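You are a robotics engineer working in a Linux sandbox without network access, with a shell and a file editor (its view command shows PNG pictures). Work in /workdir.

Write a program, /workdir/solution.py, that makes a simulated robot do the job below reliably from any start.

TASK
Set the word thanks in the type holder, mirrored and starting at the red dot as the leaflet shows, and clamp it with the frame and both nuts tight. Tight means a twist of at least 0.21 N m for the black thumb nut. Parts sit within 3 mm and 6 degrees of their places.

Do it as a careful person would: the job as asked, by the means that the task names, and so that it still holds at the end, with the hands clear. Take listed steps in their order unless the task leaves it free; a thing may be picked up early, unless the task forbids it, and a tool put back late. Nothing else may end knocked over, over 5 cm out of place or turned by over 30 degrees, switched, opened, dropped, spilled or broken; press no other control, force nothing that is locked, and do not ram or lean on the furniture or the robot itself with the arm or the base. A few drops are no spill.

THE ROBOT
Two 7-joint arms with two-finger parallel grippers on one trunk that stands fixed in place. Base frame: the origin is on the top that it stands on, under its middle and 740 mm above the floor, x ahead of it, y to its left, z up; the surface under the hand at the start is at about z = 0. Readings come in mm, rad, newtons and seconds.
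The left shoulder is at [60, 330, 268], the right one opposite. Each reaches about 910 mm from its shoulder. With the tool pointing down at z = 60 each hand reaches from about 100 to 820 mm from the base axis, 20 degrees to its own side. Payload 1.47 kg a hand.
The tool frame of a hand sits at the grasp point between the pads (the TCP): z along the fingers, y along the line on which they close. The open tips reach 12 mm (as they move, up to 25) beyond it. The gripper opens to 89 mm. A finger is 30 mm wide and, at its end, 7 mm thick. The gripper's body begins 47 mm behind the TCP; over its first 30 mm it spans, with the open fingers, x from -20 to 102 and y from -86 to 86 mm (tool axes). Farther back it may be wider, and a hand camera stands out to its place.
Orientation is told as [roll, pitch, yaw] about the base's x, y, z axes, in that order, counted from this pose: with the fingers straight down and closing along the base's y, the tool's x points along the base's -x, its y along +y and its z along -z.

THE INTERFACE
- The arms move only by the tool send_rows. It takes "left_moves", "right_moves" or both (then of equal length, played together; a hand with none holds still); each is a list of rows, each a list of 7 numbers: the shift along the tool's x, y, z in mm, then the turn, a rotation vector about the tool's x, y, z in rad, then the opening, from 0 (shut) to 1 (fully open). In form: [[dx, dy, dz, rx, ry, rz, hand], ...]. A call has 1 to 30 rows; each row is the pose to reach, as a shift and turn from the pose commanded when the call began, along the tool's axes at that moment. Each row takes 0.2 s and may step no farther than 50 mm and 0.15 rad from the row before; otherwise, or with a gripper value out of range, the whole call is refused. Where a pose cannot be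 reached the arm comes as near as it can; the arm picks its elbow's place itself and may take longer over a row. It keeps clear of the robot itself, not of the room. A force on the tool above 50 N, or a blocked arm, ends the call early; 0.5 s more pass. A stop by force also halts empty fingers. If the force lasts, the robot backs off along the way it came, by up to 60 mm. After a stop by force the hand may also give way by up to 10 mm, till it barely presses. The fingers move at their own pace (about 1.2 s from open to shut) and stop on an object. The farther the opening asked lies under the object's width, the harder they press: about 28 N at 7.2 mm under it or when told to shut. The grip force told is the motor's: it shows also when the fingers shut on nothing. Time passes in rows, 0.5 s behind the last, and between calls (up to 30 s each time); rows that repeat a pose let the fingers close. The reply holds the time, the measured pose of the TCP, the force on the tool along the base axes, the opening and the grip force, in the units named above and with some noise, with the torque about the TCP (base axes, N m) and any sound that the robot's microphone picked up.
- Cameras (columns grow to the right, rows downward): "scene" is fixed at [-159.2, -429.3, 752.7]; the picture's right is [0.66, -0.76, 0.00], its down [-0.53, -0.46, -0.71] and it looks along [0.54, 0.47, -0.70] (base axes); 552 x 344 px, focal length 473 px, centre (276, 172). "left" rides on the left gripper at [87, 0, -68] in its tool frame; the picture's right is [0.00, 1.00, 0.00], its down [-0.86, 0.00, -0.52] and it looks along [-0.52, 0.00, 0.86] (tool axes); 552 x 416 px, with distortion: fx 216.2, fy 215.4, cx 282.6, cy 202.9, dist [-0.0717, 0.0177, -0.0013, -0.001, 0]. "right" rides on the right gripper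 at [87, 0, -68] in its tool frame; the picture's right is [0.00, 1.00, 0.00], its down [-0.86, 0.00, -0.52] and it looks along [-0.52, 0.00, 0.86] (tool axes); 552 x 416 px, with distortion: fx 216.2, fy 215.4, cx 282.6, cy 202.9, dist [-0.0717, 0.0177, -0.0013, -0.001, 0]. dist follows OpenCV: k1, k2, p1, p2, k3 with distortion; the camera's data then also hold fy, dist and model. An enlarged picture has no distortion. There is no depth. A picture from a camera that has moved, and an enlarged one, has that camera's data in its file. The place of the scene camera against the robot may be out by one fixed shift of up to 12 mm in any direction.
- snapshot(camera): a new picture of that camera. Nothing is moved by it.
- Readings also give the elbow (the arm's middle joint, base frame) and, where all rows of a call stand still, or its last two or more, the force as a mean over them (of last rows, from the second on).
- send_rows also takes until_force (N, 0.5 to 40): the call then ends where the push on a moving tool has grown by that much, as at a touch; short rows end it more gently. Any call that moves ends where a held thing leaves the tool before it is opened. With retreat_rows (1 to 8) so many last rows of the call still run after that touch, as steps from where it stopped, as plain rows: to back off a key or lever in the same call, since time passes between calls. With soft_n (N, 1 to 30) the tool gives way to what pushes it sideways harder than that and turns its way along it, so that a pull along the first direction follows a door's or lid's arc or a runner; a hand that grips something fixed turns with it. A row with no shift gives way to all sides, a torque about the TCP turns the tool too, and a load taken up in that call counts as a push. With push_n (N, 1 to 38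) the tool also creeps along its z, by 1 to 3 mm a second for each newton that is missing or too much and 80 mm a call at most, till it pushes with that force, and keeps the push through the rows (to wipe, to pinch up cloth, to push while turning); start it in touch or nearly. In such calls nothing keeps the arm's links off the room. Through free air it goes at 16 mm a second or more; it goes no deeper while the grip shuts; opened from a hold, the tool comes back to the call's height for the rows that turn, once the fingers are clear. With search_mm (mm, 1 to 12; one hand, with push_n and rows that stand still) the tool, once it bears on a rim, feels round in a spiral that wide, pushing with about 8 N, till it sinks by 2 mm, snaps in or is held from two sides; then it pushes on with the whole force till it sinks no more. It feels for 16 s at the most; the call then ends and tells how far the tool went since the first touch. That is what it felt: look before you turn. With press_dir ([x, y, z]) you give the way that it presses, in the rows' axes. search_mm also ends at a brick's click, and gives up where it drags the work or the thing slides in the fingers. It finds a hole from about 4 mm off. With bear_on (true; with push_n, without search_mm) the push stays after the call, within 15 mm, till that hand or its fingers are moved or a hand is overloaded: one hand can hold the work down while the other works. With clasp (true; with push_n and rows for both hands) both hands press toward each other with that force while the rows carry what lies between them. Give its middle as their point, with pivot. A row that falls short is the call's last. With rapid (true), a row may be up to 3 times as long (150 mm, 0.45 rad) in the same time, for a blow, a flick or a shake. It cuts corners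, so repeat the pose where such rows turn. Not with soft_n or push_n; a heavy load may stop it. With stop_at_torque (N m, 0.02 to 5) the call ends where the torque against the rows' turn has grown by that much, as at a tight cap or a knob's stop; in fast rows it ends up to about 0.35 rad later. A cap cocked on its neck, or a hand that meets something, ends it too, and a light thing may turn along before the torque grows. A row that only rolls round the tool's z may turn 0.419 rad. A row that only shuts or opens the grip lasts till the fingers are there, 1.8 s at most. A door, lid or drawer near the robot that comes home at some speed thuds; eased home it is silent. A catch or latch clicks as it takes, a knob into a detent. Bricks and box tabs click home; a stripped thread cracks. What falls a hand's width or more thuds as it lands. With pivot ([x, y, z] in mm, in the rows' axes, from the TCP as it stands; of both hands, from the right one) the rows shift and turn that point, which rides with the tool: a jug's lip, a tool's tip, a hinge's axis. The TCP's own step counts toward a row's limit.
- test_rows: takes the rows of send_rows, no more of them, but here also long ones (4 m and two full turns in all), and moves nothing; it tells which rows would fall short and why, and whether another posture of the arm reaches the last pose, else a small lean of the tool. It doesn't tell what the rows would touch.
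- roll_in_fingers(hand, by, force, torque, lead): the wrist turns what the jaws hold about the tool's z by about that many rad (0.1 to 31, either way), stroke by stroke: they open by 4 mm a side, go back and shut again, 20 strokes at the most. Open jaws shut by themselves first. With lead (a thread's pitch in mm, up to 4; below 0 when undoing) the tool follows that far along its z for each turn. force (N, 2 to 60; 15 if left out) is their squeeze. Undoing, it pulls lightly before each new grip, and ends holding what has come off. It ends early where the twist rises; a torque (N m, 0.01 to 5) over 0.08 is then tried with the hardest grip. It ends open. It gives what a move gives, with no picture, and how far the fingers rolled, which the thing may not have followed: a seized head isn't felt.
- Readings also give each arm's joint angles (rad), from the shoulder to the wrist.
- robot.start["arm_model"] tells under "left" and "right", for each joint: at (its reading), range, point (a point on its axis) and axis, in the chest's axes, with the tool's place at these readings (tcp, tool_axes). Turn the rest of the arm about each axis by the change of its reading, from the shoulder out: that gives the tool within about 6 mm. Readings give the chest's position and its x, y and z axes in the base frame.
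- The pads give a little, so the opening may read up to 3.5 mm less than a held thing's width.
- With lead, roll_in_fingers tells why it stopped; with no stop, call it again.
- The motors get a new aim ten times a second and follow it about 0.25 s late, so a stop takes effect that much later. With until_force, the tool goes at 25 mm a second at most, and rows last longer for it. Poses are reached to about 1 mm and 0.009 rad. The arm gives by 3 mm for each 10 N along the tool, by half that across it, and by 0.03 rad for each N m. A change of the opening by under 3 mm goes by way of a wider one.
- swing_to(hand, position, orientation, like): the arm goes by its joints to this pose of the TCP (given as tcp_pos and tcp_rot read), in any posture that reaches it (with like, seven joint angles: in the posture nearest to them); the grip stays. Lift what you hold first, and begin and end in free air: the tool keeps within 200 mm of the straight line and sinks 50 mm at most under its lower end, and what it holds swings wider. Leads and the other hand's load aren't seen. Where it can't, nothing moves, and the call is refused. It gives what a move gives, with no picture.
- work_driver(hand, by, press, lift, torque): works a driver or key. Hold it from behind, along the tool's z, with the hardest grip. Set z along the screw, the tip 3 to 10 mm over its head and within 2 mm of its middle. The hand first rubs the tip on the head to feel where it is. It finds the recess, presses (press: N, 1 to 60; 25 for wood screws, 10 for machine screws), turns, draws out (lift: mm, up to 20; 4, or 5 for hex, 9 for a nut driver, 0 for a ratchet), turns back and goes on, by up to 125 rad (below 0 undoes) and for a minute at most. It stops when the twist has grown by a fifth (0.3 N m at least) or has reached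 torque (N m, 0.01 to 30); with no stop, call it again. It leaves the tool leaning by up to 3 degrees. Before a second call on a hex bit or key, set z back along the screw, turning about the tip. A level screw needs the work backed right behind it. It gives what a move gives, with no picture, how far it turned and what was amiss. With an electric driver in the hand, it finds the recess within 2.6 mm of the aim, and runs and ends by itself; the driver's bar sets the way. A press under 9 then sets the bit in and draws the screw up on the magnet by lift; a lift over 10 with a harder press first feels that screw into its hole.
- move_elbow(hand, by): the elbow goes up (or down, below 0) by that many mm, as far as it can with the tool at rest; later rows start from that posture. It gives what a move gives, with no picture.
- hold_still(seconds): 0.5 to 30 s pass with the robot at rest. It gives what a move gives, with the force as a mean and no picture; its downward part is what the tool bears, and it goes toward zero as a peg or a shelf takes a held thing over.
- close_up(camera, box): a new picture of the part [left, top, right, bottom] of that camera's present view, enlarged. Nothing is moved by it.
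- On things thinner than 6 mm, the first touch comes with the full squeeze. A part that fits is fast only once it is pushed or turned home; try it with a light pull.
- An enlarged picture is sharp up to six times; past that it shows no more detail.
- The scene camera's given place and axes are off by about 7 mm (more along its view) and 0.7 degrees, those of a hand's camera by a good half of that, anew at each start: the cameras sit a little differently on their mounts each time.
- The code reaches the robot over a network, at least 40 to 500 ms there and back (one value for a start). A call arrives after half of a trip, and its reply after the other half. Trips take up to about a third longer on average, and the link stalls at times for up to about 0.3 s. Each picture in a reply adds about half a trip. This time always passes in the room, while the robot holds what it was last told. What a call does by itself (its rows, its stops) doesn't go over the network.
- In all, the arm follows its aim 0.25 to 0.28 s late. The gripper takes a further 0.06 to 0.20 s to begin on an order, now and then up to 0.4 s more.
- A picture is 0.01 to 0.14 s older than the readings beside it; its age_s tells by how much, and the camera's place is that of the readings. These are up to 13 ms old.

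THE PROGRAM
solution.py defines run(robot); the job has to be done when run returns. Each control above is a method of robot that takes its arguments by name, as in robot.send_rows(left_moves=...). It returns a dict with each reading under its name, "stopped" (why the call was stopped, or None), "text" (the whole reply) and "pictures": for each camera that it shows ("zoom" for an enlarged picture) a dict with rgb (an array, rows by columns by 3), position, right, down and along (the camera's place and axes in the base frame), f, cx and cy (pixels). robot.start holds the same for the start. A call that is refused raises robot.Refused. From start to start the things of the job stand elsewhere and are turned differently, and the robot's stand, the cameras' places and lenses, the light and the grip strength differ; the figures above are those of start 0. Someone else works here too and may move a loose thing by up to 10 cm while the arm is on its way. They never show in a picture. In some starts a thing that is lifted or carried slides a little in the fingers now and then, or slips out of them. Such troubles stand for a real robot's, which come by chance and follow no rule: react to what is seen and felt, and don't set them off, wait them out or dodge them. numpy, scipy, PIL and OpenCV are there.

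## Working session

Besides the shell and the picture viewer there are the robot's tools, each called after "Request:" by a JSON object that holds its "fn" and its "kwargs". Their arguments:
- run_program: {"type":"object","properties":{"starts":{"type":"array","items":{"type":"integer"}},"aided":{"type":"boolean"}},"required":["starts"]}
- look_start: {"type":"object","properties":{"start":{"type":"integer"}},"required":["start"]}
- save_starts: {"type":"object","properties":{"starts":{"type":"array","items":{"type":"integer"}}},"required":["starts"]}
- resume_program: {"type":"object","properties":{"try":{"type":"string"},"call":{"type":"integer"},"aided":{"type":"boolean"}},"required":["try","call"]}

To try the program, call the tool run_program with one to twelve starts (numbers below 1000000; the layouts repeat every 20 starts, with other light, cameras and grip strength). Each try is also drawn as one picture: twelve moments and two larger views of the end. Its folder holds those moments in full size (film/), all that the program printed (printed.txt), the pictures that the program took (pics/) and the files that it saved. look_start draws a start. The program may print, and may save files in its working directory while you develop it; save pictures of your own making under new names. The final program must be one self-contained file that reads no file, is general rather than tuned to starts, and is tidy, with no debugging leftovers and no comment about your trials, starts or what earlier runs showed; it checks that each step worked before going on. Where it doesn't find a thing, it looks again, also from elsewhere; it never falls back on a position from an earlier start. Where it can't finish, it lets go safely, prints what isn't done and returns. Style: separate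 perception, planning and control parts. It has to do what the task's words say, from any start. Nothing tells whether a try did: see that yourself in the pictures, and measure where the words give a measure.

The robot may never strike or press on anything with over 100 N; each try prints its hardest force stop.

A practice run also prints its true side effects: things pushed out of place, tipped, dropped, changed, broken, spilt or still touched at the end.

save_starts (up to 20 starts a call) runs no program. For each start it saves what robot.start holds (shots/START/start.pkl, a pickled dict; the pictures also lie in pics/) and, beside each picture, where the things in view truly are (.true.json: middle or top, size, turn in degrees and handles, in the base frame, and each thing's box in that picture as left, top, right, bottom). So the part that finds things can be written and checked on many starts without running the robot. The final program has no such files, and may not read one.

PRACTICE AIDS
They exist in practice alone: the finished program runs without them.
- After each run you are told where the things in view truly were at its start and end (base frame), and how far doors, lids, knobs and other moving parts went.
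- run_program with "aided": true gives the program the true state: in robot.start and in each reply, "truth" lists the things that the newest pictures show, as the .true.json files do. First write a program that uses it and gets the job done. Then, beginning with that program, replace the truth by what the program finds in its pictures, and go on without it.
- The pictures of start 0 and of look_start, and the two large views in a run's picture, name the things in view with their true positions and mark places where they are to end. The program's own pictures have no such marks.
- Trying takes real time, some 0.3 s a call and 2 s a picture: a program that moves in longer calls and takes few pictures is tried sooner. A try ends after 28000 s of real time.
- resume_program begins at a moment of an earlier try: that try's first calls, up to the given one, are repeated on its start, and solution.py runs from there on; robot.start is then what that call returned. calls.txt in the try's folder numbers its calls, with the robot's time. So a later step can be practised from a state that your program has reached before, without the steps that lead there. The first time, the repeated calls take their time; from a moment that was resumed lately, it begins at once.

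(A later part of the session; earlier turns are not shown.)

```bash
cd /workdir; cat src/e_plan.py
```

```text
# ======================================================================================
# Planning: grips and moves
# ======================================================================================

FINGER_PLAY = 10.0  # how much wider than a part the fingers open
STAND_OFF = 70.0  # from how far behind a grip the part is looked at
STEEPEST_TOOL = 66.0
LEANS = [turn("y", lean) for lean in (0, -12, 12, -24, 24)]  # of the tool, for seats in a tight place
CARRY_HEIGHT = 22.0  # low, but so that the finger tips clear a part that has fallen from them
DRAG_LENGTHS = (40.0, 20.0)
TRAVEL_HEIGHTS = (110, 0, 150, 200, 270)  # the usual one first
SIDESTEPS = at_height(np.r_[ring(80, 6)[:, ::-1], ring(180, 6)], 15)
DETOURS = [(-55, 400, 160), (-40, 290, 200), (-25, 240, 220), (0, 240, 200), (25, 240, 200)]  # bearing, radius, height


@dataclass(eq=False)
class Grip:
    """The tool's pose in a part's frame and the width that the fingers close on."""

    tool: np.ndarray
    width: float
    weakness: float = 0.0

    def twins(self, shape):
        """The same grip from each side from which a shape looks the same."""
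        return [Grip(yaw @ self.tool, self.width, self.weakness) for yaw in yaws(360 / shape.symmetry)]


@dataclass(eq=False)
class Move:
    """A hand takes a part to its seat or, with a goal, sets it down elsewhere."""

    cost: float
    hand: "Hand"
    grip: Grip
    goal: np.ndarray = None

    def __lt__(self, other):
        return self.cost < other.cost


NO_MOVE = Move(np.inf, None, None)
EASY, HARD = 1.8, 3.5  # costs from which one more move, or several, are worth a thought


def effort(first, last):
    """About how many seconds a swing between two postures takes."""
    return 0.8 + abs(last - first).max()


def round_shoulder(hand, bearing, radius, height, yaw):
    """An upright tool pose, given from the hand's shoulder; the bearing counts outward."""
    return (shift(*hand.arm.shoulder[:2]) @ turn("z", hand.sign * bearing) @ shift(radius, 0, height)
            @ turn("z", hand.sign * yaw) @ DOWN)


def first_postures(hand):
    """The way to the table while the room is still unknown: close round the shoulder, without turning the wrist."""
    x, y, _ = hand.aim[:3, 3] - hand.arm.shoulder
    outward = hand.sign * np.degrees(np.arctan2(y, x))
    drawn_in = [(outward, 230), (-15, 230)] if outward > -15 else []
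    return [np.r_[hand.arm.solve(round_shoulder(hand, bearing, radius, 300, 0))[:6], hand.joints[6]]
            for bearing, radius in (*drawn_in, (-36, 272))]


def setting_grips(shape):
    """Grips from above with which a part can be seated."""
    if shape is NUT:
        width, tips, turns = NUT_FLATS, (4.5, 6.5, 8.5), LEANS
    elif shape is FRAME:
        width, tips, turns = FRAME_WIDTH, (-2.5, 1.2), LEANS[:1]
    else:
        width, tips, turns = TYPE_DEPTH, (16, 20), [lean @ yaw for lean in LEANS[:3] for yaw in yaws(180)]
    for axes, (rank, tip) in itertools.product(turns, enumerate(tips)):
        tool = shift(z=tip + tip_reach(width)) @ axes @ DOWN
        if shape in TYPES.values():  # the fingers stay clear of the foot and of the letter before
            x, _, z = moved(tool, gripper_shape(width).cloud).T
            tool = shift(shape.corners[:, 0].max() - 3 - x[z < LETTER_HEIGHT].max(), 0, tip - z.min()) @ tool
        yield Grip(tool, width, 0.3 * rank + tilt(axes) / 40)


def standing_attitude(part):
    """Upright. A fallen nut is too small for the fingers to turn it all the way, so it is left to sink upright."""
    if part.shape is not NUT or tilt(part.pose) < UPRIGHT:
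        return np.eye(4)
    return rigid(spin(unit(np.cross(part.pose[:3, 2], UP)) * np.radians(tilt(part.pose) - 25)) @ part.pose[:3, :3])


def side_attitudes(shape):
    """The attitudes halfway to upright: a small part comes to lie on a side, the frame leans so that it sinks flat."""
    if shape is FRAME:
        return [turn("x", roll) for roll in (-15, 15, -40, 40)]
    if shape is NUT:
        return [turn("y", 100) @ yaw for yaw in yaws(60)]
    return [turn("y", 90) @ yaw for yaw in yaws(180)]


def grip_faces(shape):
    """Pairs of opposite faces or edges: their middle with y across them, their distance and half sizes."""
    if shape is NUT:
        return [(shift(z=8.5) @ yaw, NUT_FLATS, (3, 5)) for yaw in yaws(30, 180)]
    if shape is FRAME:
        kinds = [(grid((0, -30, 30), [0], [0]), FRAME_WIDTH, 2),  # across both bars
                 (grid((0, -30, 30), (-17, 17), [0]), 10.0, 2),  # across one bar
                 (grid([0], (-17, 17), (-15, 15)), 11.0, 2),  # across one bar, aslant
                 (grid((-79, 79), (-12, 12), [90]), FRAME_HEIGHT, 10)]  # across its thickness
        return [(shift(x, y, FRAME_HEIGHT / 2) @ turn("x", roll), width, (12, half))
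                for places, width, half in kinds for x, y, roll in places]
    half, body = shape.corners[:, 0].max(), shift(z=(FOOT_HEIGHT + TYPE_HEIGHT) / 2)
    return [(body, TYPE_DEPTH, (half, 11)), (shift(z=FOOT_HEIGHT / 2), FOOT_DEPTH, (half, 6)),
            (shift(z=TYPE_HEIGHT / 2) @ turn("z", 90), 2 * half, (TYPE_DEPTH / 2, 16)),
            (shift(z=LETTER_HEIGHT / 2) @ turn("x", 90), LETTER_HEIGHT, (half - 2, 8))]


def turning_grips(part, attitude, obstacles):
    """Grips with which a part can be taken as it lies and set down in another attitude."""
    ground = Part(part.shape, attitude).lowest + (1 if part.shape is FRAME else 2.5)
    for middle, width, (half_x, half_z) in grip_faces(part.shape):
        face = moved(middle, grid(np.linspace(-half_x, half_x, 9), [0], np.linspace(-half_z, half_z, 9)))
        fingers = Shape("fingers", gripper_shape(width + 7).solids[:4])
        for roll in np.arange(0, 360, 7.5):
            tool = middle @ turn("y", roll)
            if max(tilt(pose @ tool @ DOWN) for pose in (part.pose, attitude)) > STEEPEST_TOOL:
                continue
            options = []
            for aside, depth in grid(np.arange(-16, 17, 4), np.arange(-6, 13)):
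                pose = tool @ shift(aside, 0, depth - tip_reach(width))
                x, _, z = moved(inverse(pose), face).T
                options.append((np.mean((abs(x) < 14) & (z < tip_reach(width) - 1)) - abs(aside) / 400, pose))
            for cover, pose in sorted(options, key=lambda option: -option[0]):
                points = moved(pose, fingers.cloud)
                if (cover > 0.18 and moved(attitude, points)[:, 2].min() > ground
                        and moved(part.pose, points)[:, 2].min() > 2
                        and Part(fingers, pose).distance(part.shape.cloud).min() > 3
                        and clearance(Part(fingers, part.pose @ pose), obstacles) > 2):
                    yield from (Grip(pose @ yaw, width, 1 - cover) for yaw in yaws(180))
                    break


def dragging_grips(part, step):
    """Grips of no width: the shut fingers stand in the frame's window, or rest on a small part with an edge."""
    if part.shape is FRAME:
        leans = [turn(axis, lean) for axis in "xy" for lean in (-20, 20)] + [np.eye(4)]
        ahead = 40 * unit(step) @ part.pose[:3, 0]
        for lean, yaw in itertools.product(leans, yaws(180)):
            yield Grip(shift(ahead, 0, 2 + tilt(lean) / 4) @ lean @ yaw @ shift(z=tip_reach(0)) @ DOWN, 0)
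        return
    points = part.cloud[length((part.cloud - part.middle)[:, :2]) < part.shape.radius / 8 + 6]
    top = points[points[:, 2] > points[:, 2].max() - 1.5].mean(0)
    tips = at_height(rectangle(FINGER_HALF - 2, 6), tip_reach(0))
    for bearing, yaw in itertools.product(yaws(30), yaws(90)):
        axes = bearing @ turn("y", 45) @ yaw @ DOWN
        corners = moved(axes, tips)
        contact = corners[corners[:, 2] < corners[:, 2].min() + 0.1].mean(0)
        yield Grip(inverse(part.pose) @ shift(*top - contact) @ axes, 0)


class Roadmap:
    """Finds ways that keep an arm and its load clear of everything. A stop is (tool pose, joints)."""

    def __init__(self, hand, obstacles, other_arm, things):
        self.hand, self.arm, self.obstacles, self.other_arm = hand, hand.arm, obstacles, other_arm
        self.barred = []  # poses that the robot has refused
        self.footprints = hand.load and KDTree(np.vstack([part.cloud[:, :2] for part in things]))

    def room(self, joints):
        """The distances from the obstacles and from the robot itself."""
        tool = self.arm.forward(joints)[0]
        least = min(clearance(body.carried(tool), self.obstacles) for body in self.hand.bodies)
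        return np.minimum(self.arm.rooms(joints, self.obstacles, self.other_arm), (least, np.inf))

    def free(self, first, last):
        start, end = self.room(first), self.room(last)
        least = np.minimum(start - 2, 0.6 * np.minimum(start, end).clip(0, (20, 10)))
        postures = np.linspace(first, last, int(10 * effort(first, last)))[1:-1]
        return all(end > least) and all(all(self.room(joints) > least) for joints in postures)

    def hazard(self, first, last):
        """The cost of the length of a leg, and more of that on which the load hangs over other things."""
        if not self.hand.load:
            return 0.0
        track = np.array([self.arm.forward(joints)[0][:2, 3] for joints in np.linspace(first, last, 12)])
        exposed = ramp(self.footprints.query((track[1:] + track[:-1]) / 2)[0], 35, 15)
        return length(np.diff(track, axis=0)) @ (1 + 12 * exposed) / 400

    def stops(self, poses):
        pairs = [(pose, self.arm.solve(pose)) for pose in poses
                 if not any(near(pose, bar, 1, 1) for bar in self.barred)]
        return [(pose, joints) for pose, joints in pairs if joints is not None and self.arm.strain(joints) < np.inf]

    def above(self, pose, joints):
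        """The stops straight above one that can be reached from it."""
        poses = [shift(z=rise) @ pose for rise in {max(0.0, z - pose[2, 3]) for z in TRAVEL_HEIGHTS}]
        pairs = [(pose, self.arm.solve(pose, joints)) for pose in poses]
        return [(pose, raised) for pose, raised in pairs if raised is not None and self.free(joints, raised)]

    def route(self, goal):
        """The quickest way: the hand rises to the first stop, swings to the others and sinks to the goal."""
        hand = self.hand
        detours = [round_shoulder(hand, *detour, yaw) for detour in DETOURS for yaw in (90, 180, 270)]
        detours += [shift(*step) @ pose for step in SIDESTEPS for pose in (hand.aim, goal)]
        ends = self.stops(pose for end in self.stops([goal]) for pose, _ in self.above(*end))
        targets = ends + [stop for stop in self.stops(detours) if min(self.room(stop[1])) > 5]
        stops = targets + self.above(hand.aim, hand.joints)
        climbs = [abs(pose[2, 3] - TRAVEL_HEIGHTS[0]) / 100 for pose, _ in stops]
        queue, reached = [(0.0, climbs[index], [index]) for index in range(len(targets), len(stops))], set()
        while queue and ends:
            _, spent, way = heapq.heappop(queue)
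            joints = stops[way[-1]][1]
            if way[-1] in reached or len(way) > 1 and not self.free(stops[way[-2]][1], joints):
                continue
            if way[-1] < len(ends):
                return [stops[index] for index in way]
            reached.add(way[-1])
            for index, (_, posture) in enumerate(targets):
                total = spent + effort(joints, posture) + self.hazard(joints, posture)
                rest = climbs[index] if index < len(ends) else effort(posture, ends[0][1])
                heapq.heappush(queue, (total + rest, total, way + [index]))
        raise NoWay(f"no free way for the {hand.side} hand")

    def lowest(self, tool, joints):
        """The height to which the tool can sink from a pose to carry its load low."""
        spare = self.hand.load.carried(tool).lowest - BOARD_TOP - CARRY_HEIGHT
        steps = int(np.ceil(spare / 12))
        for _ in range(steps):
            lower = shift(z=-spare / steps) @ tool
            joints = self.arm.solve(lower, joints)
            if joints is None or min(self.room(joints)) < 12:
                break
            tool = lower
        return tool[2, 3]

    def trail(self, goal, stride):
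        """Tool poses a stride apart along the route to a goal; a load keeps as low as it can."""
        stops = self.route(goal)
        postures = [stops[0][1]]
        for (start, first), (end, last) in zip(stops, stops[1:]):
            steps = max(apart(start, end)[0] / stride, abs(last - first).max() / 0.1)
            postures += list(np.linspace(first, last, int(1.2 * steps) + 2)[1:])
        poses = np.array([self.arm.forward(joints)[0] for joints in postures])
        if self.hand.load:
            order = np.arange(len(poses))
            slopes = stride * (abs(order[:, None] - order) - 1).clip(0)
            heights = ([self.lowest(*stop) for stop in zip(poses, postures)] - slopes).max(1)
            poses[:, 2, 3] = np.minimum(poses[:, 2, 3], heights)
        return [*poses, goal]


class Planner:
    """Chooses hands, grips, free places and routes."""

    def __init__(self, scene, hands):
        self.scene, self.hands = scene, hands
        self.failures = []  # (hand, tool pose) of grips that did not work

    def obstacles(self, but=None):
        return [part for part in (self.scene.board, *self.scene.fixtures, *self.scene.things(but)) if part]

    def other(self, hand):
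        return next(other for other in self.hands if other is not hand)

    @lru_cache(maxsize=None)
    def parking(self, hand):
        """The free pose that keeps a hand farthest out of the other one's way."""
        bodies = [Part(hand_shape(FULL_GAP), round_shoulder(hand, bearing, 245, 220, yaw))
                  for bearing in range(-10, 51, 5) for yaw in range(60, 301, 30)]
        return max(bodies, key=lambda body: (min(20, clearance(body, self.scene.fixtures)),
                                             (hand.sign * body.cloud[:, 1]).min())).pose

    @lru_cache(maxsize=None)
    def parked(self, hand):
        return hand.arm.balls(hand.arm.solve(self.parking(hand)))

    def cost(self, hand, tool, gaps, but=None):
        """How awkward a tool pose is; infinite where it cannot be reached or something is in the way."""
        bodies = [Part(hand_shape(round(gap)), tool) for gap in gaps]
        room = min(clearance(body, self.obstacles(but)) for body in bodies)
        joints = hand.arm.solve(tool) if room > 0.5 else None
        if joints is None:
            return np.inf
        rooms = np.minimum(hand.arm.rooms(joints, self.scene.fixtures, self.parked(self.other(hand))),
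                           (clearance(bodies[0], self.scene.fixtures), 30))
        crowding = 0.5 / room + (1 - min(rooms) / 30) ** 2 if min(rooms) > 0 else np.inf
        crossing = max(0.0, 100 - hand.sign * tool[1, 3]) / 800
        failures = sum(other is hand and near(tool, pose, 15, 20) for other, pose in self.failures)
        turning = abs(joints - hand.joints).max() / 30
        slant = tilt(tool @ DOWN) / 200 + 0.4 * ramp(tilt(tool @ NOMINAL_MOUNT @ DOWN), 50, 70)
        return hand.arm.strain(joints) + crowding + crossing + turning + failures + slant

    def grip_cost(self, hand, pose, grip, but=None):
        """The cost of holding a part at a pose with a grip, and of the way there."""
        tool, wide = pose @ grip.tool, grip.width + FINGER_PLAY
        cost = self.cost(hand, tool, (wide, grip.width), but)
        return cost if cost == np.inf else max(cost, self.cost(hand, tool @ shift(z=-STAND_OFF), (wide,), but))

    def seating(self, hand, grip, seat, but=None):
        """(cost, twin) for the easiest way to fill a seat with a part held by a grip."""
        return min(((self.grip_cost(hand, self.scene.holder.pose @ twin.pose, grip, but), twin)
                    for twin in seat.twins()), key=lambda pair: pair[0])

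    def picks(self, part, grips, count):
        """For each hand the easiest moves that take a part with one of the grips, sorted by cost."""
        moves = []
        for hand in self.hands:
            own = [Move(grip.weakness + self.grip_cost(hand, part.pose, grip, part), hand, grip) for grip in grips]
            moves += sorted(own)[:count]
        return sorted(move for move in moves if move.cost < np.inf)

    def seatings(self, seat, but):
        """The easiest moves that fill a seat, not counting the taking of the part."""
        moves = sorted(Move(grip.weakness + self.seating(hand, grip, seat, but)[0], hand, grip)
                       for hand in self.hands for grip in setting_grips(seat.shape))
        return [move for move in moves[:16] if move.cost < np.inf]

    def seating_move(self, part, seatings):
        best = NO_MOVE
        for move in seatings:
            if move.cost < best.cost and tilt(part.pose) < UPRIGHT:
                best = min(best, *(Move(move.cost + self.grip_cost(move.hand, part.pose, grip, part), move.hand, grip)
                                   for grip in move.grip.twins(part.shape)))
        return best

    def free_places(self, hand, shape, but=None):
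        """Some places on the board with room round them: handy for a hand, then for both."""
        places = moved(self.scene.board.pose, grid(np.arange(-110, 91, 20), np.arange(-260, 261, 20), [RAIL_TOP - 2]))
        room = np.min([part.distance(places) for part in (*self.scene.fixtures, *self.scene.things(but))], 0)
        merit = np.where(room < min(35, shape.radius + 10), -np.inf, room.clip(max=70))
        own, other = (abs(length((places - each.arm.shoulder)[:, :2]) - 380) / 6 for each in (hand, self.other(hand)))
        for stretch in (own, own, own, np.maximum(own, other), np.maximum(own, other)):
            if merit.max() > -np.inf:
                place = places[np.argmax(merit - stretch)]
                merit[length(places - place) < 70] = -np.inf
                yield place

    def set_downs(self, hand, shape, grip, attitude, but=None):
        """Poses at which a hand can set a part down in an attitude, the easy ones first."""
        goals = [rested(shape, yaw @ attitude, place, BOARD_TOP)
                 for place in self.free_places(hand, shape, but) for yaw in yaws(30)]
        goals = [(self.grip_cost(hand, goal.pose, grip, but), goal.pose) for goal in goals
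                 if clearance(goal, self.scene.fixtures + self.scene.things(but)) > 5]
        return [pose for cost, pose in sorted(goals, key=itemgetter(0)) if cost < np.inf]

    def turning_move(self, part, attitude, sequel=None):
        """Sets a part down in an attitude, if possible so that the move which the sequel plans is easy."""
        best, good_enough = NO_MOVE, EASY
        for move in self.picks(part, list(turning_grips(part, attitude, self.obstacles(part))), 3):
            for goal in self.set_downs(move.hand, part.shape, move.grip, attitude, part)[:12]:
                after = min(HARD, sequel(Part(part.shape, goal)).cost) if sequel else 0
                best = min(best, Move(max(move.cost, after) + 0.5, move.hand, move.grip, goal))
                good_enough += 0.06
                if best.cost < max(move.cost, good_enough) + 0.6:
                    return best
        return best

    def dragging_move(self, part):
        """Draws a part toward more room with the shut fingers."""
        board, walls = self.scene.board, [self.scene.holder, *self.scene.fixtures]
        least = min(0.0, clearance(part, [board, *walls]))
        ways = [(heading(part.pose) @ yaw)[:3, 0] for yaw in yaws(90 if part.shape is FRAME else 22.5)]
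        steps = [reach * way for reach in DRAG_LENGTHS for way in ways
                 if all(clearance(part.carried(shift(*share * reach * way + 2 * UP)), [board, *walls]) > least
                        for share in (0.3, 0.6, 1))]
        for step in sorted(steps, key=lambda step: -min(wall.distance(part.middle + step) for wall in walls)):
            goal = shift(*step) @ part.pose
            for move in self.picks(part, list(dragging_grips(part, step)), 8):
                if self.grip_cost(move.hand, goal, move.grip, part) < np.inf:
                    return Move(HARD + move.cost, move.hand, move.grip, goal)
        return NO_MOVE

    def next_move(self, part, seat):
        """Takes a part to its seat. Where that is not easy, stands it or else lays it in a free place."""
        def stand_up(thing, sequel=None):
            return self.turning_move(thing, standing_attitude(thing), sequel)

        seatings = self.seatings(seat, part)
        if not seatings:
            raise Setback(f"no hand can reach the seat of the {seat.shape.name}")
        to_seat = partial(self.seating_move, seatings=seatings)
        best = to_seat(part)
        if best.cost > EASY:
            best = min(best, stand_up(part, sequel=part.shape is seat.shape and to_seat))
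        as_it_lies = [rigid(part.pose[:3, :3])] if tilt(part.pose) > UPRIGHT and part.shape is not FRAME else []
        for attitude in side_attitudes(part.shape) + as_it_lies:
            if best.cost > HARD:
                best = min(best, self.turning_move(part, attitude, stand_up))
        if best.cost > HARD + 1:
            best = min(best, self.dragging_move(part))
        if best.cost == np.inf:
            raise Setback(f"no hand can reach the {part.shape.name} where it is")
        return best

    def strokes(self, nut):
        """(hand, tool pose, degrees): where and how far a hand can turn a seated nut in one stroke."""
        options = []
        for hand, lean in itertools.product(self.hands, LEANS):
            tools = [nut.pose @ shift(z=7 + tip_reach(NUT_FLATS)) @ DOWN @ yaw @ lean for yaw in yaws(15)]
            costs = [self.grip_cost(hand, tool, Grip(np.eye(4), NUT_FLATS + 4)) + tilt(lean) / 40 for tool in tools] * 2
            options += [(max(costs[first:first + steps + 1]) + 4 / steps, hand, tools[first], 15 * steps)
                        for first in range(0, 24, 2) for steps in range(2, 11, 2)]
        cost, *stroke = min(options, key=lambda option: option[0])
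        if cost == np.inf:
            raise Setback("no hand has room to turn the nut")
        return stroke

    def lift(self, hand):
        """The pose to which a hand lifts what it has taken: straight up, or back where that is roomier."""
        return max((shift(z=CARRY_HEIGHT) @ hand.aim, shift(z=5) @ hand.aim @ shift(z=-50)),
                   key=lambda tool: min(10, *(clearance(body.carried(tool), self.obstacles()) for body in hand.bodies)))

    def roadmap(self, hand):
        other = self.other(hand)
        return Roadmap(hand, self.obstacles(), other.arm.balls(other.joints), self.scene.things())
```

```bash
cd /workdir; cat src/g_job.py
```

```text
# ======================================================================================
# Control: the job
# ======================================================================================

SQUEEZE = 12.0  # how much narrower than a part the fingers are told to close
SNUG_TWIST = 0.12  # N m; tells that a nut has come down on the frame
TIGHT_TWISTS = (0.35, 0.3, 0.26, 0.24)  # N m; the lower ones are for fingers that slip before the first
CARRY_STRIDE = 14.0
MOST_SETBACKS = 14
LOOKOUTS = [(300, 170, 180, 10), (290, 160, 90, 0), (270, 170, 10, 10), (290, 200, 250, 10)]  # x, y, yaw, pitch


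def height_over(tool, hand):
    return (hand.pose - tool)[2, 3]


class Job:
    """Looks, moves and checks, step by step."""

    def __init__(self, robot):
        self.robot = robot
        self.hands = [Hand(robot, side) for side in ("left", "right")]
        self.scene = Scene([hand.arm.shoulder for hand in self.hands])
        self.planner = Planner(self.scene, self.hands)
        self.lookouts = itertools.cycle(LOOKOUTS)
        self.tight = []  # the seats whose nuts are tight

    # ---- getting about ----

    def travel(self, hand, goal):
        """Swings an empty, upright hand to a goal. Any other one keeps to a trail, by rows."""
        hand.right_elbow()
        roadmap = self.planner.roadmap(hand)
        if hand.load or max(tilt(pose @ DOWN) for pose in (hand.aim, goal)) > 20:
            stride = CARRY_STRIDE if hand.load else 30
            return hand.follow(roadmap.trail(goal, stride), 1.3 * stride)
        while True:
            (start, _), *stops = roadmap.route(goal)
            hand.move(start, stride=20)
            try:
                for pose, joints in stops:
                    hand.swing(pose, joints)
            except self.robot.Refused:
                roadmap.barred.append(pose)
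            else:
                return hand.move(goal, stride=15)

    def park(self, hand):
        place = self.planner.parking(hand)
        if not near(hand.aim, place, 10, 10):
            self.travel(hand, place)

    def innermost_first(self):
        return sorted(self.hands, key=lambda hand: hand.sign * hand.aim[1, 3])

    def make_room_for(self, hand):
        self.park(self.planner.other(hand))

    # ---- looking ----

    def prepare(self):
        """Brings the hands over the table and finds each camera's place on its hand."""
        for hand in self.innermost_first():
            hand.set_gap(TYPE_DEPTH)
            for joints in first_postures(hand):
                hand.swing(hand.arm.forward(joints)[0], joints)
        for hand in self.hands:
            self.travel(hand, shift(*hand.aim[:3, 3]) @ turn("z", hand.sign * 90) @ DOWN)
            views = []
            for gap in (TYPE_DEPTH, FULL_GAP):
                hand.set_gap(gap)
                views.append(hand.look(moved(hand.pose, finger_outline(gap).edges[:, :3]), 10))
            calibrate(views)

    def survey(self):
        """Looks over the whole table with both hands and notes where everything is."""
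        scene = self.scene
        x, y, yaw, pitch = next(self.lookouts)
        for hand in self.innermost_first():
            self.travel(hand, shift(x, hand.sign * y, 300) @ turn("z", hand.sign * yaw) @ turn("y", pitch) @ DOWN)
            hand.set_gap(FULL_GAP)
        views = [hand.overview() for hand in self.hands]
        if not scene.board:
            quality, board = find_board(views)
            if quality < LIKELY:
                raise Setback("the board was not found")
            scene.board = board
        scene.loose = []
        self.find_holder(views)
        self.check_next_seat()
        if FRAME_SEAT not in scene.seated:
            self.find_frame(views)
        for thorough, own_side in itertools.product((False, True), (True, False)):
            for hand, view in zip(self.hands, views):
                self.find_small_things(hand, view, own_side, thorough)

    def find_holder(self, overviews):
        """Finds the holder. Its ends are told apart by the red dot or, once known, by its last pose."""
        scene, known = self.scene, self.scene.holder
        if known:
            with suppress(Setback):
                return self.measure_holder(*self.hands)
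        first_yaw = heading(known.pose) @ turn("z", -90) if known else np.eye(4)
        for rough in spot_bars(overviews, known.shape if known else HOLDER, shift(z=BOARD_TOP) @ first_yaw)[:3]:
            views = [hand.look(rough.corners, 15) for hand in self.hands]
            quality, holder = max((settle_holder([view], rough, scene.board) for view in views), key=itemgetter(0))
            ends = turned_about(holder, (0, 180))
            redness = [max(dot_redness(view, end) for view in views) for end in ends]
            if quality > LIKELY and (known or abs(redness[0] - redness[1]) > 0.12):
                scene.holder = holder if known else ends[np.argmax(redness)]
                return None
        raise Setback("the holder with its red dot was not found")

    def check_next_seat(self):
        """Notes a part that has reached its seat in spite of a setback."""
        scene = self.scene
        for seat, hand in itertools.product(SEATS[len(scene.seated):][:1], self.hands):
            if part := self.look_in_seat(hand, seat):
                return scene.fill(seat, part if seat.shape is NUT else seat.carried(scene.holder.pose))
        return None

    def nearest_first(self, part):
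        return sorted(self.hands, key=lambda hand: length(hand.aim[:3, 3] - part.middle))

    def find_frame(self, overviews):
        level = (spot_bars(overviews, FRAME, shift(z=height))[0] for height in (RAIL_TOP, BOARD_TOP))
        blue = (bar for view in overviews for bar in spot_blue_bars(view, self.scene.fixtures))
        by_holder = (FRAME_SEAT.carried(self.scene.holder.pose @ shift(y=aside)) for aside in (-25, 25))
        for rough in itertools.chain(level, blue, by_holder):
            if any(self.inspect(hand, rough) for hand in self.nearest_first(rough)):
                return

    def find_small_things(self, hand, overview, own_side, thorough):
        """Takes a close look at each spot on one side of the table that no known thing explains.
        A thorough search, for a part that is still missing, takes in the holder and the frame too."""
        def known():
            small = [part for part in scene.loose if part.shape is not FRAME] + scene.contents()
            return scene.fixtures + (small if thorough else scene.things())

        scene = self.scene
        for place in spot_small_things(overview, known())[:16]:
            wanted = scene.unaccounted() and not (thorough and scene.count([*TYPES.values(), NUT]) >= len(SEATS) - 1)
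            if wanted and (hand.sign * place[1] > 0) == own_side and overview.shows(place[None], known(), 4)[0]:
                view = hand.look(place[None], 42)
                rounds = itertools.islice(small_guesses(place, view.eye, scene), 2 + thorough)
                quality, part = recognise(view, rounds, scene)
                if quality > LIKELY and all(other.distance(part.middle) > 2 for other in scene.things()):
                    scene.loose.append(part)

    def inspect(self, hand, part):
        """Looks at the place of a loose part; gives what is there now, or None."""
        scene = self.scene
        scene.forget(part)
        view = hand.look(part.corners, 18)
        if part.shape is FRAME:
            rounds = frame_guesses(part)
        else:
            own_rank = 0 if tilt(part.pose) < UPRIGHT else 1
            rounds = (groups + [[part]] if rank == own_rank else groups
                      for rank, groups in enumerate(small_guesses(part.middle, view.eye, scene)))
        quality, seen = recognise(view, rounds, scene)
        if quality < LIKELY:
            return None
        twins = [twin for twin in seen.twins() + turned_about(seen, (180,))
                 if score(twin, [view], scene.things()) > score(seen, [view], scene.things()) - 0.1]
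        return scene.replace(part, most_like(part.pose, twins))

    def sees(self, hand, part):
        """Whether a loose part is in its place."""
        views, others = [hand.look(part.corners, 10)], self.scene.things(part)
        return score(fit(part, views, others=others), views, others) > 0.8 * LIKELY

    def find(self, seat):
        """The loose part for a seat, or a fallen type that may turn out to be it. One in the seat's way comes first."""
        def may_fit(part):
            fallen_type = part.shape in TYPES.values() and tilt(part.pose) > UPRIGHT
            return part.shape is seat.shape or fallen_type and seat in LETTER_SEATS

        def rank(part):
            distance = length(part.middle - seat.carried(self.scene.holder.pose).middle)
            return distance > 50, part.shape is not seat.shape, tilt(part.pose)

        for _ in range(5):
            if parts := list(filter(may_fit, self.scene.loose)):
                return min(parts, key=rank)
            self.survey()
        raise Setback(f"the {seat.shape.name} was not found")

    def measure_holder(self, *hands):
        def measure(hand):
            view = hand.look(scene.holder.corners, 8)
            others = scene.loose + ([hand.load.carried(view.tool)] if hand.load else [])
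            return settle_holder([view], scene.holder, scene.board, others)

        scene = self.scene
        quality, holder = max(map(measure, hands), key=itemgetter(0))
        if quality < LIKELY:
            raise Setback("the holder is no longer where it was")
        scene.holder = holder

    def measure_load(self, hand):
        """Finds how the held part sits in the fingers now; tells whether that worked."""
        quality, load = seen_in_fingers(hand.look(hand.load.carried(hand.pose).corners, 8), hand.load)
        if quality > LIKELY:
            hand.load = load
        return quality > LIKELY

    def look_in_seat(self, hand, seat, rises=None):
        """The part that sits in a seat, or one of the rises above it; or None."""
        holder = self.scene.assembly(but=seat)
        if rises is None:
            rises = np.linspace(0, THREAD_LENGTH, 3) if seat.shape is NUT else (0,)
        places = [seat.carried(holder.pose @ shift(z=rise)) for rise in rises]
        view = hand.look(places[0].corners, 12)
        turns = range(-15, 15, 5) if seat.shape is NUT else (0,)
        found = [best_match([view], turned_about(place, turns), 3, [holder], SAME_LEVEL) for place in places]
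        miss, quality, part = min(((length(part.middle - place.middle), quality, part)
                                   for place, (quality, part) in zip(places, found)), key=itemgetter(0))
        if quality < LIKELY or miss > 2.8 or right_way_round(view, part) is not part:
            return None
        return places[0] if seat.shape is FRAME else part

    def confirm(self, hand, seat, rises=None):
        part = self.look_in_seat(hand, seat, rises)
        if not part:
            raise Setback(f"the {seat.shape.name} does not sit in its place")
        self.scene.fill(seat, part)

    # ---- taking and setting down ----

    def fetch(self, seat):
        """Gets the part for a seat into a hand, held so that it can be seated; gives the hand."""
        failures = self.planner.failures
        for _ in range(14):
            part = self.find(seat)
            move = self.planner.next_move(part, seat)
            self.make_room_for(move.hand)
            failures.append((move.hand, part.pose @ move.grip.tool))
            try:
                part = self.approach(part, move)
            except NoWay:
                continue
            if part and not move.grip.width:
                self.drag(part, move)
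                continue
            if part:
                self.pick(move.hand, part, move.grip)
                if move.goal is not None:
                    self.set_down(move.hand, move.goal)
            failures.pop()
            if move.hand.load:
                return move.hand
        raise Setback(f"the {seat.shape.name} could not be taken")

    def approach(self, part, move):
        """Brings the hand over a part and looks; gives the part if the move still suits it, or None."""
        hand, grip = move.hand, move.grip
        hand.set_gap(grip.width + FINGER_PLAY)
        self.travel(hand, part.pose @ grip.tool @ shift(z=-STAND_OFF))
        seen = self.inspect(hand, part)
        suits = (seen and abs(seen.shape.corners - part.shape.corners).max() < 1 and near(seen.pose, part.pose, 6, 10)
                 and (seen.shape is part.shape or move.goal is not None)
                 and self.planner.grip_cost(hand, seen.pose, grip, seen) < np.inf)
        return seen if suits else None

    def drag(self, part, move):
        """Draws a part out of a tight place with the tips of the shut fingers."""
        hand, tool = move.hand, part.pose @ move.grip.tool
        step = shift(*(move.goal - part.pose)[:2, 3])
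        hand.set_gap(0)
        hand.move(shift(z=8) @ tool, stride=10)
        hand.feel(shift(z=-9) @ tool, 3, stride=1)
        hand.press([hand.aim] * 5 + paced([hand.aim, step @ hand.aim], 4), 5, UP)
        hand.move(hand.aim @ shift(z=-STAND_OFF), stride=15)
        self.inspect(hand, self.scene.replace(part, part.carried(step)))

    def reach_in(self, hand, goal, part=None):
        """Brings the open fingers round a part, after a last look whether it is still there."""
        if hand.feel(goal @ shift(z=-28), 8, stride=5):
            raise Setback("the hand met something on its way")
        hand.trim(goal @ shift(z=-28), 1.0)
        if part and not self.sees(hand, part):
            raise Setback(f"the {part.shape.name} is no longer where it was")
        if hand.feel(hand.aim @ shift(z=28), 8, stride=4):
            raise Setback("the fingers met something on their way")
        hand.trim(goal, 0.8)

    def pick(self, hand, part, grip):
        self.reach_in(hand, part.pose @ grip.tool, part)
        if part.shape is FRAME and grip.width < FRAME_WIDTH:  # a bar is thin, so the tips go as deep as they can
            hand.feel(hand.aim @ shift(z=2.5), 2.5, stride=0.4)
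        hand.set_gap(grip.width - SQUEEZE)
        if not -4.5 < hand.gap - grip.width < 2:
            hand.set_gap(hand.gap + FINGER_PLAY)
            raise Setback(f"the fingers missed the {part.shape.name}")
        self.scene.forget(part)
        hand.load = Part(part.shape, inverse(grip.tool))
        hand.source = hand.load.carried(hand.pose).pose
        hand.move(self.planner.lift(hand), stride=10)

    def release(self, hand):
        """Opens the fingers and backs off; gives the part as it was left."""
        part, hand.load = hand.load.carried(hand.pose), None
        hand.set_gap(hand.gap + FINGER_PLAY + 2)
        hand.move(hand.aim @ shift(z=-STAND_OFF), stride=15)
        return part

    def set_down(self, hand, goal):
        tool = goal @ inverse(hand.load.pose)
        self.travel(hand, shift(z=CARRY_HEIGHT) @ tool)
        self.measure_load(hand)
        if self.planner.grip_cost(hand, goal, hand.grip) < HARD:
            hand.move(shift(z=CARRY_HEIGHT) @ goal @ hand.grip.tool, stride=8)
        self.inspect(hand, self.put_down(hand))

    def put_down(self, hand):
        """Lowers the load until it rests, and lets go; gives the part as it was left."""
        height = hand.load.carried(hand.aim).lowest
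        if not hand.feel(shift(z=min(0.0, BOARD_TOP + 4 - height)) @ hand.aim, 6, stride=4):
            hand.feel(shift(z=-BOARD_TOP - 6) @ hand.aim, 4, stride=1)
        return self.release(hand)

    def let_go(self, hand):
        """Draws a hand back and sets down whatever it still holds."""
        drawn_back = hand.aim @ shift(z=-45 * (hand.aim[2, 3] < 100))
        for _ in range(2):  # the late report of a slip may cut the first move short
            with suppress(Setback):
                hand.move(drawn_back, stride=8)
        if hand.load:
            for goal in [*self.planner.set_downs(hand, hand.load.shape, hand.grip, np.eye(4))[:3], hand.source]:
                with suppress(NoWay):
                    return self.set_down(hand, goal)
            self.put_down(hand)
        return None

    # ---- seating ----

    def raised(self, hand, rise):
        """A hand's commanded pose, shifted along the holder's studs."""
        return shift(*rise * self.scene.holder.pose[:3, 2]) @ hand.aim

    def hover(self, hand, seat, offset):
        """Holds the load at an offset from its seat and measures it and the holder there.
        Gives the tool pose for any offset from the seat, along the holder's axes."""
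        def tool_for(x=0.0, y=0.0, z=0.0):
            return self.scene.holder.pose @ shift(x, y, z) @ twin.pose @ inverse(hand.load.pose)

        cost, twin = self.planner.seating(hand, hand.grip, seat.carried(shift(z=2)))
        twin = most_like(twin.pose, seat.twins())
        if cost == np.inf:
            raise Setback(f"the {seat.shape.name} cannot be seated as it is held")
        self.travel(hand, tool_for(*offset))
        if not self.measure_load(hand):
            raise Setback(f"the {seat.shape.name} does not sit in the fingers as it should")
        self.measure_holder(hand)
        return tool_for

    def seat_letter(self, hand, seat):
        """Lowers the type into the pocket a little off the row, then slides it up to it."""
        packed, over_wall = (POCKET_LENGTH - ROW_LENGTH) / 2, WALL_TOP - PLATE_TOP + 3
        for _ in range(4):
            tool_for = self.hover(hand, seat, (-3.5, 0, LETTER_HEIGHT + 10))
            hand.move(tool_for(-3.5, 0, LETTER_HEIGHT + 4), stride=10)
            if not hand.feel(tool_for(-3.5, 0, over_wall), 6, stride=4):
                hand.feel(tool_for(-0.3, 0, over_wall), 6)
                hand.trim(tool_for(-0.3, 0, over_wall), 0.9)
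                hand.feel(self.raised(hand, -over_wall - 1), 8, stride=1.5)
                hand.rest()
                if height_over(tool_for(), hand) < 2.2:
                    hand.feel(tool_for(packed + 0.8), 6, stride=0.7)
                    hand.move(tool_for(packed - 0.2))
                    return self.release(hand)
            hand.move(self.raised(hand, 15), stride=10)
        raise Setback(f"the {seat.shape.name} does not go into the holder")

    def seat_frame(self, hand, seat):
        """Lowers the frame's window over the letters and its holes over the studs."""
        over_letters = PLATE_TOP + LETTER_HEIGHT - BOSS_TOP + 2
        for _ in range(6):
            tool_for = self.hover(hand, seat, (0, 0, over_letters + 8))
            hand.move(tool_for(z=over_letters), stride=4)
            hand.trim(tool_for(z=over_letters), 0.7, lever=STUD_X)
            hand.feel(self.raised(hand, -over_letters - 1), 7, stride=1.2)
            hand.rest()
            if height_over(tool_for(), hand) < 2.5:
                return self.release(hand)
            hand.move(tool_for(z=over_letters), stride=4)
        raise Setback("the frame does not go over the letters")

    def seat_nut(self, hand, seat):
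        """Feels the nut onto its stud and slides it down to the thread."""
        for _ in range(4):
            tool_for = self.hover(hand, seat, (0, 0, NUT_HEIGHT + 18))
            hand.move(tool_for(z=NUT_HEIGHT + 2), stride=5)
            hand.trim(tool_for(z=NUT_HEIGHT + 2), 0.8)
            hand.feel(self.raised(hand, THREAD_LENGTH - NUT_HEIGHT - 2.5), 6, stride=1)
            if height_over(tool_for(z=THREAD_LENGTH), hand) > 3:
                hand.press([hand.aim] * 10, 8, self.scene.holder.pose[:3, 2], search_mm=3)
            if height_over(tool_for(z=THREAD_LENGTH), hand) < 3:
                return self.release(hand)
            hand.move(self.raised(hand, 12), stride=5)
        raise Setback("the nut does not go onto its stud")

    def fill(self, seat):
        hand = self.fetch(seat)
        {FRAME: self.seat_frame, NUT: self.seat_nut}.get(seat.shape, self.seat_letter)(hand, seat)
        self.confirm(hand, seat)

    def tighten(self, seat):
        """Runs a nut down stroke by stroke with a light grip, then twists it tight with the hardest."""
        scene = self.scene
        nut = Part(NUT, rigid(scene.seated[seat].pose[:3, :3], seat.pose[:3, 3]))
        hand, start, degrees = self.planner.strokes(nut.carried(scene.holder.pose))
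        self.make_room_for(hand)
        hand.set_gap(NUT_FLATS + FINGER_PLAY)
        self.travel(hand, start @ shift(z=-STAND_OFF))
        on_holder = inverse(scene.holder.pose) @ start
        self.measure_holder(hand)
        start = scene.holder.pose @ on_holder
        self.reach_in(hand, start)

        def stroke(gap, degrees, torque, stride):
            hand.move(start)
            hand.set_gap(gap)
            if abs(hand.gap - NUT_FLATS) > 2.5:
                raise Setback("the fingers missed the nut")
            reached = hand.screw(scene.holder.pose[:3, 2], degrees, torque, stride)
            hand.set_gap(NUT_FLATS + FINGER_PLAY - 2)
            return reached

        strokes = iter(range(int(2 * THREAD_LENGTH / THREAD_PITCH * 360 / degrees)))
        tight = any(any(stroke(NUT_FLATS - 4.5, degrees, SNUG_TWIST, 8) for _ in strokes) and stroke(0, 30, torque, 1.2)
                    for torque in TIGHT_TWISTS)
        hand.move(hand.aim @ shift(z=-STAND_OFF), stride=15)
        if not tight:
            scene.doubt(seat)
            raise Setback("the nut has not come down tight")
        scene.fill(seat, nut.carried(scene.holder.pose))
        self.measure_holder(hand)
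        self.confirm(hand, seat, rises=(0,))
        self.tight.append(seat)

    def work(self):
        for hand in self.hands:
            self.let_go(hand)
        if not self.scene.board:
            self.prepare()
        self.survey()
        for seat in SEATS:
            if seat not in self.scene.seated:
                self.fill(seat)
            if seat in NUT_SEATS and seat not in self.tight:
                self.tighten(seat)

    def withdraw(self):
        """Empties the hands and takes them clear, as far as that can be done."""
        for hand in self.hands:
            with suppress(Setback, self.robot.Refused):
                self.let_go(hand)
            with suppress(Setback, self.robot.Refused):
                if hand.load:
                    self.put_down(hand)
                if self.scene.board:
                    self.park(hand)

    def undone(self):
        return ([f"the {seat.shape.name} is not in its place" for seat in SEATS if seat not in self.scene.seated]
                + ["a nut is not tight" for seat in NUT_SEATS if seat not in self.tight])


def run(robot):
    job = Job(robot)
    setbacks = Counter()  # for each stage of the job
    while job.undone() and setbacks[len(job.undone())] < MOST_SETBACKS:
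        try:
            job.work()
        except (Setback, robot.Refused) as setback:
            print(f"Setback: {setback}.")
            setbacks[len(job.undone())] += 1
    job.withdraw()
    print("Not done: " + "; ".join(job.undone()) + "." if job.undone() else "The word is set and clamped.")
```

```bash
cd /workdir; cat dev/z_drop2.py dev/z_debug.py dev/z_resume.py dev/lg.sh dev/t_fr5.py; ls runs | tail -20
```

```text
# ---- injected drops of the frame (development) ----
_send=Hand.send;_DR=dict(n=0,rng=None)
def _dsend(h,poses,**o):
    j=_J[0];rng=_DR['rng']=_DR['rng'] or np.random.default_rng(int(abs(j.robot.start['left_tcp_pos'][0]*1000+j.robot.start['right_force'][0]*77)))
    who=[f.name for f in _tb.extract_stack()]
    if h.load and h.load.shape is FRAME and not o and _DR['n']<4 and 'hover' in who and h.reading['clock']<1150:
        H=j.scene.holder;lim=_DR.setdefault(_DR['n'],rng.uniform(6,52));seat=FRAME_SEAT.carried(H.pose).middle
        for k,(a,b) in enumerate(zip([h.aim,*poses],poses)):
          for p in paced([a,b],2):
            if length((h.load.carried(p).middle-seat)[:2])<lim:
                _DR['n']+=1;_send(h,[*poses[:k],p]);_log(_N[0],'SETBACK inject',h.load.shape.name,moved(inverse(H.pose),h.load.carried(p).middle))
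                keep,load=h.opening,h.load;h.load=None;h.opening=h.gap+3.5;_send(h,[h.aim]);h.opening=keep;_send(h,[h.aim]);h.load=load
                return _send(h,[h.aim])
    return _send(h,poses,**o)
Hand.send=_dsend;MOST_SETBACKS=11;_LIMIT=2700
_fill=Job.fill
def _fill2(s,seat):
    if seat.shape is NUT:raise KeyboardInterrupt('frame seated after %d drops'%_DR['n'])
    return _fill(s,seat)
Job.fill=_fill2


# ---- development instrumentation ----
import pickle as _pk, traceback as _tb, time as _time, sys as _sys
np.set_printoptions(precision=1,suppress=True,linewidth=200)
_T0=_time.time();_LIMIT=3600;_WH={};_F=[None];_N=[0];_J=[None];_K=[0];_TR=[None]
def _log(*a):
    if _F[0] is None:_F[0]=open('log.txt','w')
    print(*a,file=_F[0],flush=True)
def _st(p): return to_step(p)*[1,1,1,57.3,57.3,57.3]
class _R:
    def __init__(s,r): s._r=r
    def __getattr__(s,k):
        f=getattr(s._r,k)
        if k in('start','Refused'):return f
        def g(**kw):
            if _time.time()-_T0>_LIMIT:raise KeyboardInterrupt('dev time limit')
            try:r=f(**kw)
            except s._r.Refused as e:_log(_N[0],'SETBACK refused',k,kw.get('hand'),np.array(kw.get('position',0)),str(e)[:150]);raise
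            _N[0]+=1
            if r.get('truth'):
                _TR[0]=r['truth']
                for t in r['truth']:
                    c=np.array(t['centre']);old=_WH.setdefault(t['name'],[])
                    if 'left_tcp_pos' not in r or min(length(c-r[h+'_tcp_pos']) for h in('left','right') if True)<55 and max(r['left_grip_force'],r['right_grip_force'])>5:continue
                    if not any(length(c-o)<5 for o in old):
                        if old:_log(_N[0],'TRUTH',t['name'],c,'yaw',t['yaw'],'tilt',t.get('tilt'))
                        old.append(c)
            fr=_sys._getframe(1);h=fr.f_locals.get('self');sd=getattr(h,'side',kw.get('hand'));who=[]
            while fr and len(who)<4:
                if fr.f_code.co_name[0] not in '_<' and fr.f_code.co_name not in('send','swing'):who.append(fr.f_code.co_name)
                fr=fr.f_back
            if k=='test_rows':
                if 'every row' not in r['text']:_log(_N[0],'TEST',r['text'][:300].replace('\n',' '))
            elif k!='close_up' and sd:
                extra=[l for l in r['text'].split('\n') if not l.startswith(('left_','right_','chest','clock','left joints','right joints'))]
                _log(_N[0],'%.0f'%r['clock'],'<'.join(who[:2]),sd[0],np.array(r[sd+'_tcp_pos']),'F',np.array(r[sd+'_force']),'Tz',r[sd+'_wrist_torque'][2],'gap',r[sd+'_finger_gap'],r[sd+'_grip_force'],np.array(r[sd+'_joint angles'])[[2,3,6]] if k=='swing_to' else '',' | '.join(extra).replace('the force on the tool changed by as much as was asked','touch').split('; the commanded')[0][:400])
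            return r
        return g
_vi=View.__init__
def _vinit(s,p,c,g):_vi(s,p,c,g);s.rgb=p['rgb'];s.n=_N[0];s.pic={k:v for k,v in p.items() if k!='rgb'};_V.append(dict(n=s.n,pic=s.pic,gap=g,mount=c.mount,offset=c.offset))
_V=[]
View.__init__=_vinit
def _draw(view,p,text):
    im=np.ascontiguousarray(view.rgb).copy();pl,_,w=facing_edges(p,view.eye)
    for (u,v),ww in zip(view.pixels(moved(p.pose,pl)),w):
        if abs(u)+abs(v)<1e4:cv2.circle(im,(int(u*16),int(v*16)),12,(255,0,0) if ww>.45 else (0,255,255),-1,cv2.LINE_AA,4)
    cv2.putText(im,text,(4,16),0,0.55,(255,0,0),2);return im
_IM=[]
def _wrap(name):
    f=globals()[name]
    def _g(views,*a,**k):
        _K[0]+=1;t0=_time.process_time()
        try:q,p=f(views,*a,**k)
        finally:_K[0]-=1
        if not _K[0]:
            if name=='recognise' and _sys._getframe(1).f_code.co_name=='inspect':_state('see')
            who=_sys._getframe(1).f_code.co_name;v=views if isinstance(views,View) else views[0];H=_J[0].scene.holder;p0=p
            if name=='seen_in_fingers':p=p.carried(v.tool)
            rel=inverse(v.tool)@p.pose@DOWN if who=='measure_load' else inverse(H.pose)@p.pose if H and who not in('inspect','find_small_things') else p.pose
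            tr=[t for t in _TR[0] or [] if length(np.array(t['centre'])[:2]-p.middle[:2])<12 and p.shape.name.lower() in t['name']]
            _log(_N[0],'  SEE',who,p.shape.name,'%.2f'%q,_st(rel),'tilt %.1f'%tilt(rel),'cpu %.1f'%(_time.process_time()-t0),*[('err',p.middle-t['centre']) for t in tr])
            _IM.append(dict(n=v.n,who=who,name=p.shape.name,q=q,pose=p.pose,jpg=cv2.imencode('.jpg',_draw(v,p,'%d %s %s %.2f'%(v.n,who,p.shape.name,q))[...,::-1],[1,80])[1],pic=v.pic,gap=v.gap,mount=v.camera.mount,offset=v.camera.offset));p=p0
        return q,p
    globals()[name]=_g
for _n in('best_match','recognise','settle_holder','seen_in_fingers'):_wrap(_n)
_si=Setback.__init__
_ST=[]
def _state(tag,**k):
    j=_J[0];sc=j.scene;P=lambda p:p and (p.shape.name,p.pose)
    _ST.append(dict(n=_N[0],tag=tag,board=P(sc.board),holder=P(sc.holder),seated=[(SEATS.index(s),P(p)) for s,p in sc.seated.items()],loose=[P(p) for p in sc.loose],
        hands=[dict(aim=h.aim,load=P(h.load),opening=h.opening,reading={k:v for k,v in h.reading.items() if k.startswith(h.side)}) for h in j.hands],truth=_TR[0],**k))
def _sinit(s,*a):_si(s,*a);_log(_N[0],'SETBACK',*a);_state(a[0],goal=_sys._getframe(1).f_locals.get('goal'))
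Setback.__init__=_sinit
_sc=score
def score(p,v,o=()):
    q=_sc(p,v,o);who=_sys._getframe(1).f_code.co_name
    if who=='sees':
        _log(_N[0],'  SEE',who,p.shape.name,'%.2f'%q,'moved',p.middle-_sys._getframe(1).f_locals['part'].middle);_IM.append(dict(n=v[0].n,who=who,name=p.shape.name,q=q,pose=p.pose,jpg=cv2.imencode('.jpg',_draw(v[0],p,'%d %s %s %.2f'%(v[0].n,who,p.shape.name,q))[...,::-1],[1,80])[1]))
    return q
_nm=Planner.next_move
def _next(s,part,seat):
    _state('plan',part=(part.shape.name,part.pose),seat=SEATS.index(seat));t0=_time.process_time();m=_nm(s,part,seat);_log(_N[0],'PLAN',part.shape.name,part.middle,m.hand.side,'cost %.2f'%m.cost,'w',m.grip.width,'weak %.2f'%m.grip.weakness,'tooltilt %.0f'%tilt(part.pose@m.grip.tool@DOWN),None if m.goal is None else (m.goal[:3,3],round(tilt(m.goal))),'cpu %.1f'%(_time.process_time()-t0));return m
Planner.next_move=_next
_ji=Job.__init__
def _jinit(s,r):_J[0]=s;_ji(s,r)
Job.__init__=_jinit
_run=run
MOST_SETBACKS=4
_print=print
def print(*a,**k):
    if k:return _print(*a,**k)
    _print(str(a[0])[:90],*a[1:])
def run(robot):
    try:_run(_R(robot))
    except BaseException as e:_log(_tb.format_exc());print('CRASH',repr(e)[:200])
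    finally:
        _log('END cpu',_time.process_time());_pk.dump(_IM,open('seen.pkl','wb'));_pk.dump(_V,open('views.pkl','wb'));_pk.dump(dict(states=_ST,start=_J[0].robot.start),open('states.pkl','wb'))


# ---- resume from a dumped state (development) ----
import glob as _gl
def _jinit(s,r):
    _J[0]=s;now=r.start;best=None
    for f in _gl.glob('/workdir/runs/%s/states.pkl'%open('/workdir/dev/resume.txt').read().strip()):
        D=_pk.load(open(f,'rb'))
        for S in D['states']:
            d=sum(length(np.array(h['reading'][sd+'_tcp_pos'])-now[sd+'_tcp_pos']) for h,sd in zip(S['hands'],('left','right')))
            if best is None or d<best[0]:best=(d,D,S,f)
    d,D,S,f=best;_log('resumed',f,S['n'],S['tag'],d);r.start=D['start'];_ji(s,r);_N[0]=S['n']
    SH={x.name:x for x in[*TYPES.values(),NUT,FRAME,HOLDER,BOARD]};P=lambda p:p and Part(SH[p[0]],p[1])
    sc=s.scene;sc.board=P(S['board']);sc.holder=P(S['holder']);sc.loose=[P(p) for p in S['loose']]
    for k,p in S['seated']:sc.fill(SEATS[k],P(p).carried(sc.holder.pose))
    s.tight=[q for q in NUT_SEATS if q in sc.seated and sc.seated[q].pose[2,3]<30]
    V=_pk.load(open(f.replace('states','views'),'rb'))
    for h,e,v in zip(s.hands,S['hands'],V[4:6]):
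        h.aim,h.load,h.opening,h.reading=e['aim'],P(e['load']),e['opening'],dict(now,text='');h.camera.mount=v['mount'];h.camera.offset=v['offset']
Job.__init__=_jinit
_LIMIT=300;MOST_SETBACKS=2
#!/bin/bash
# lg.sh rundir from to : log lines by call number
awk -v a=$2 -v b=$3 '$1+0>=a && $1+0<=b' /workdir/runs/$1/log.txt | grep -v " rest<" | sed 's/  */ /g; s/\[ /[/g; s/array(//g' | cut -c1-${4:-170}
from lib import *
import time
for n in (319,346,359,372):
    j,S=restore('046_start122',n,'plan');p=S['part'];P=j.planner;t=time.time()
    try:m=P.next_move(p,FRAME_SEAT);print(n,m.hand.side,m.cost,m.grip.width,m.grip.weakness,m.grip.tool[:3,3],tilt(p.pose@m.grip.tool@DOWN),(m.goal-p.pose)[:3,3],tilt(m.goal),time.time()-t)
    except Setback as e:print(e)
046_start129
046_start130
046_start131
046_start136
046_start138
046_start139
047_start122
048_start122
049_start0
049_start1
049_start10
049_start12
049_start13
049_start17
049_start2
049_start3
049_start4
049_start5
049_start8
049_start9
```

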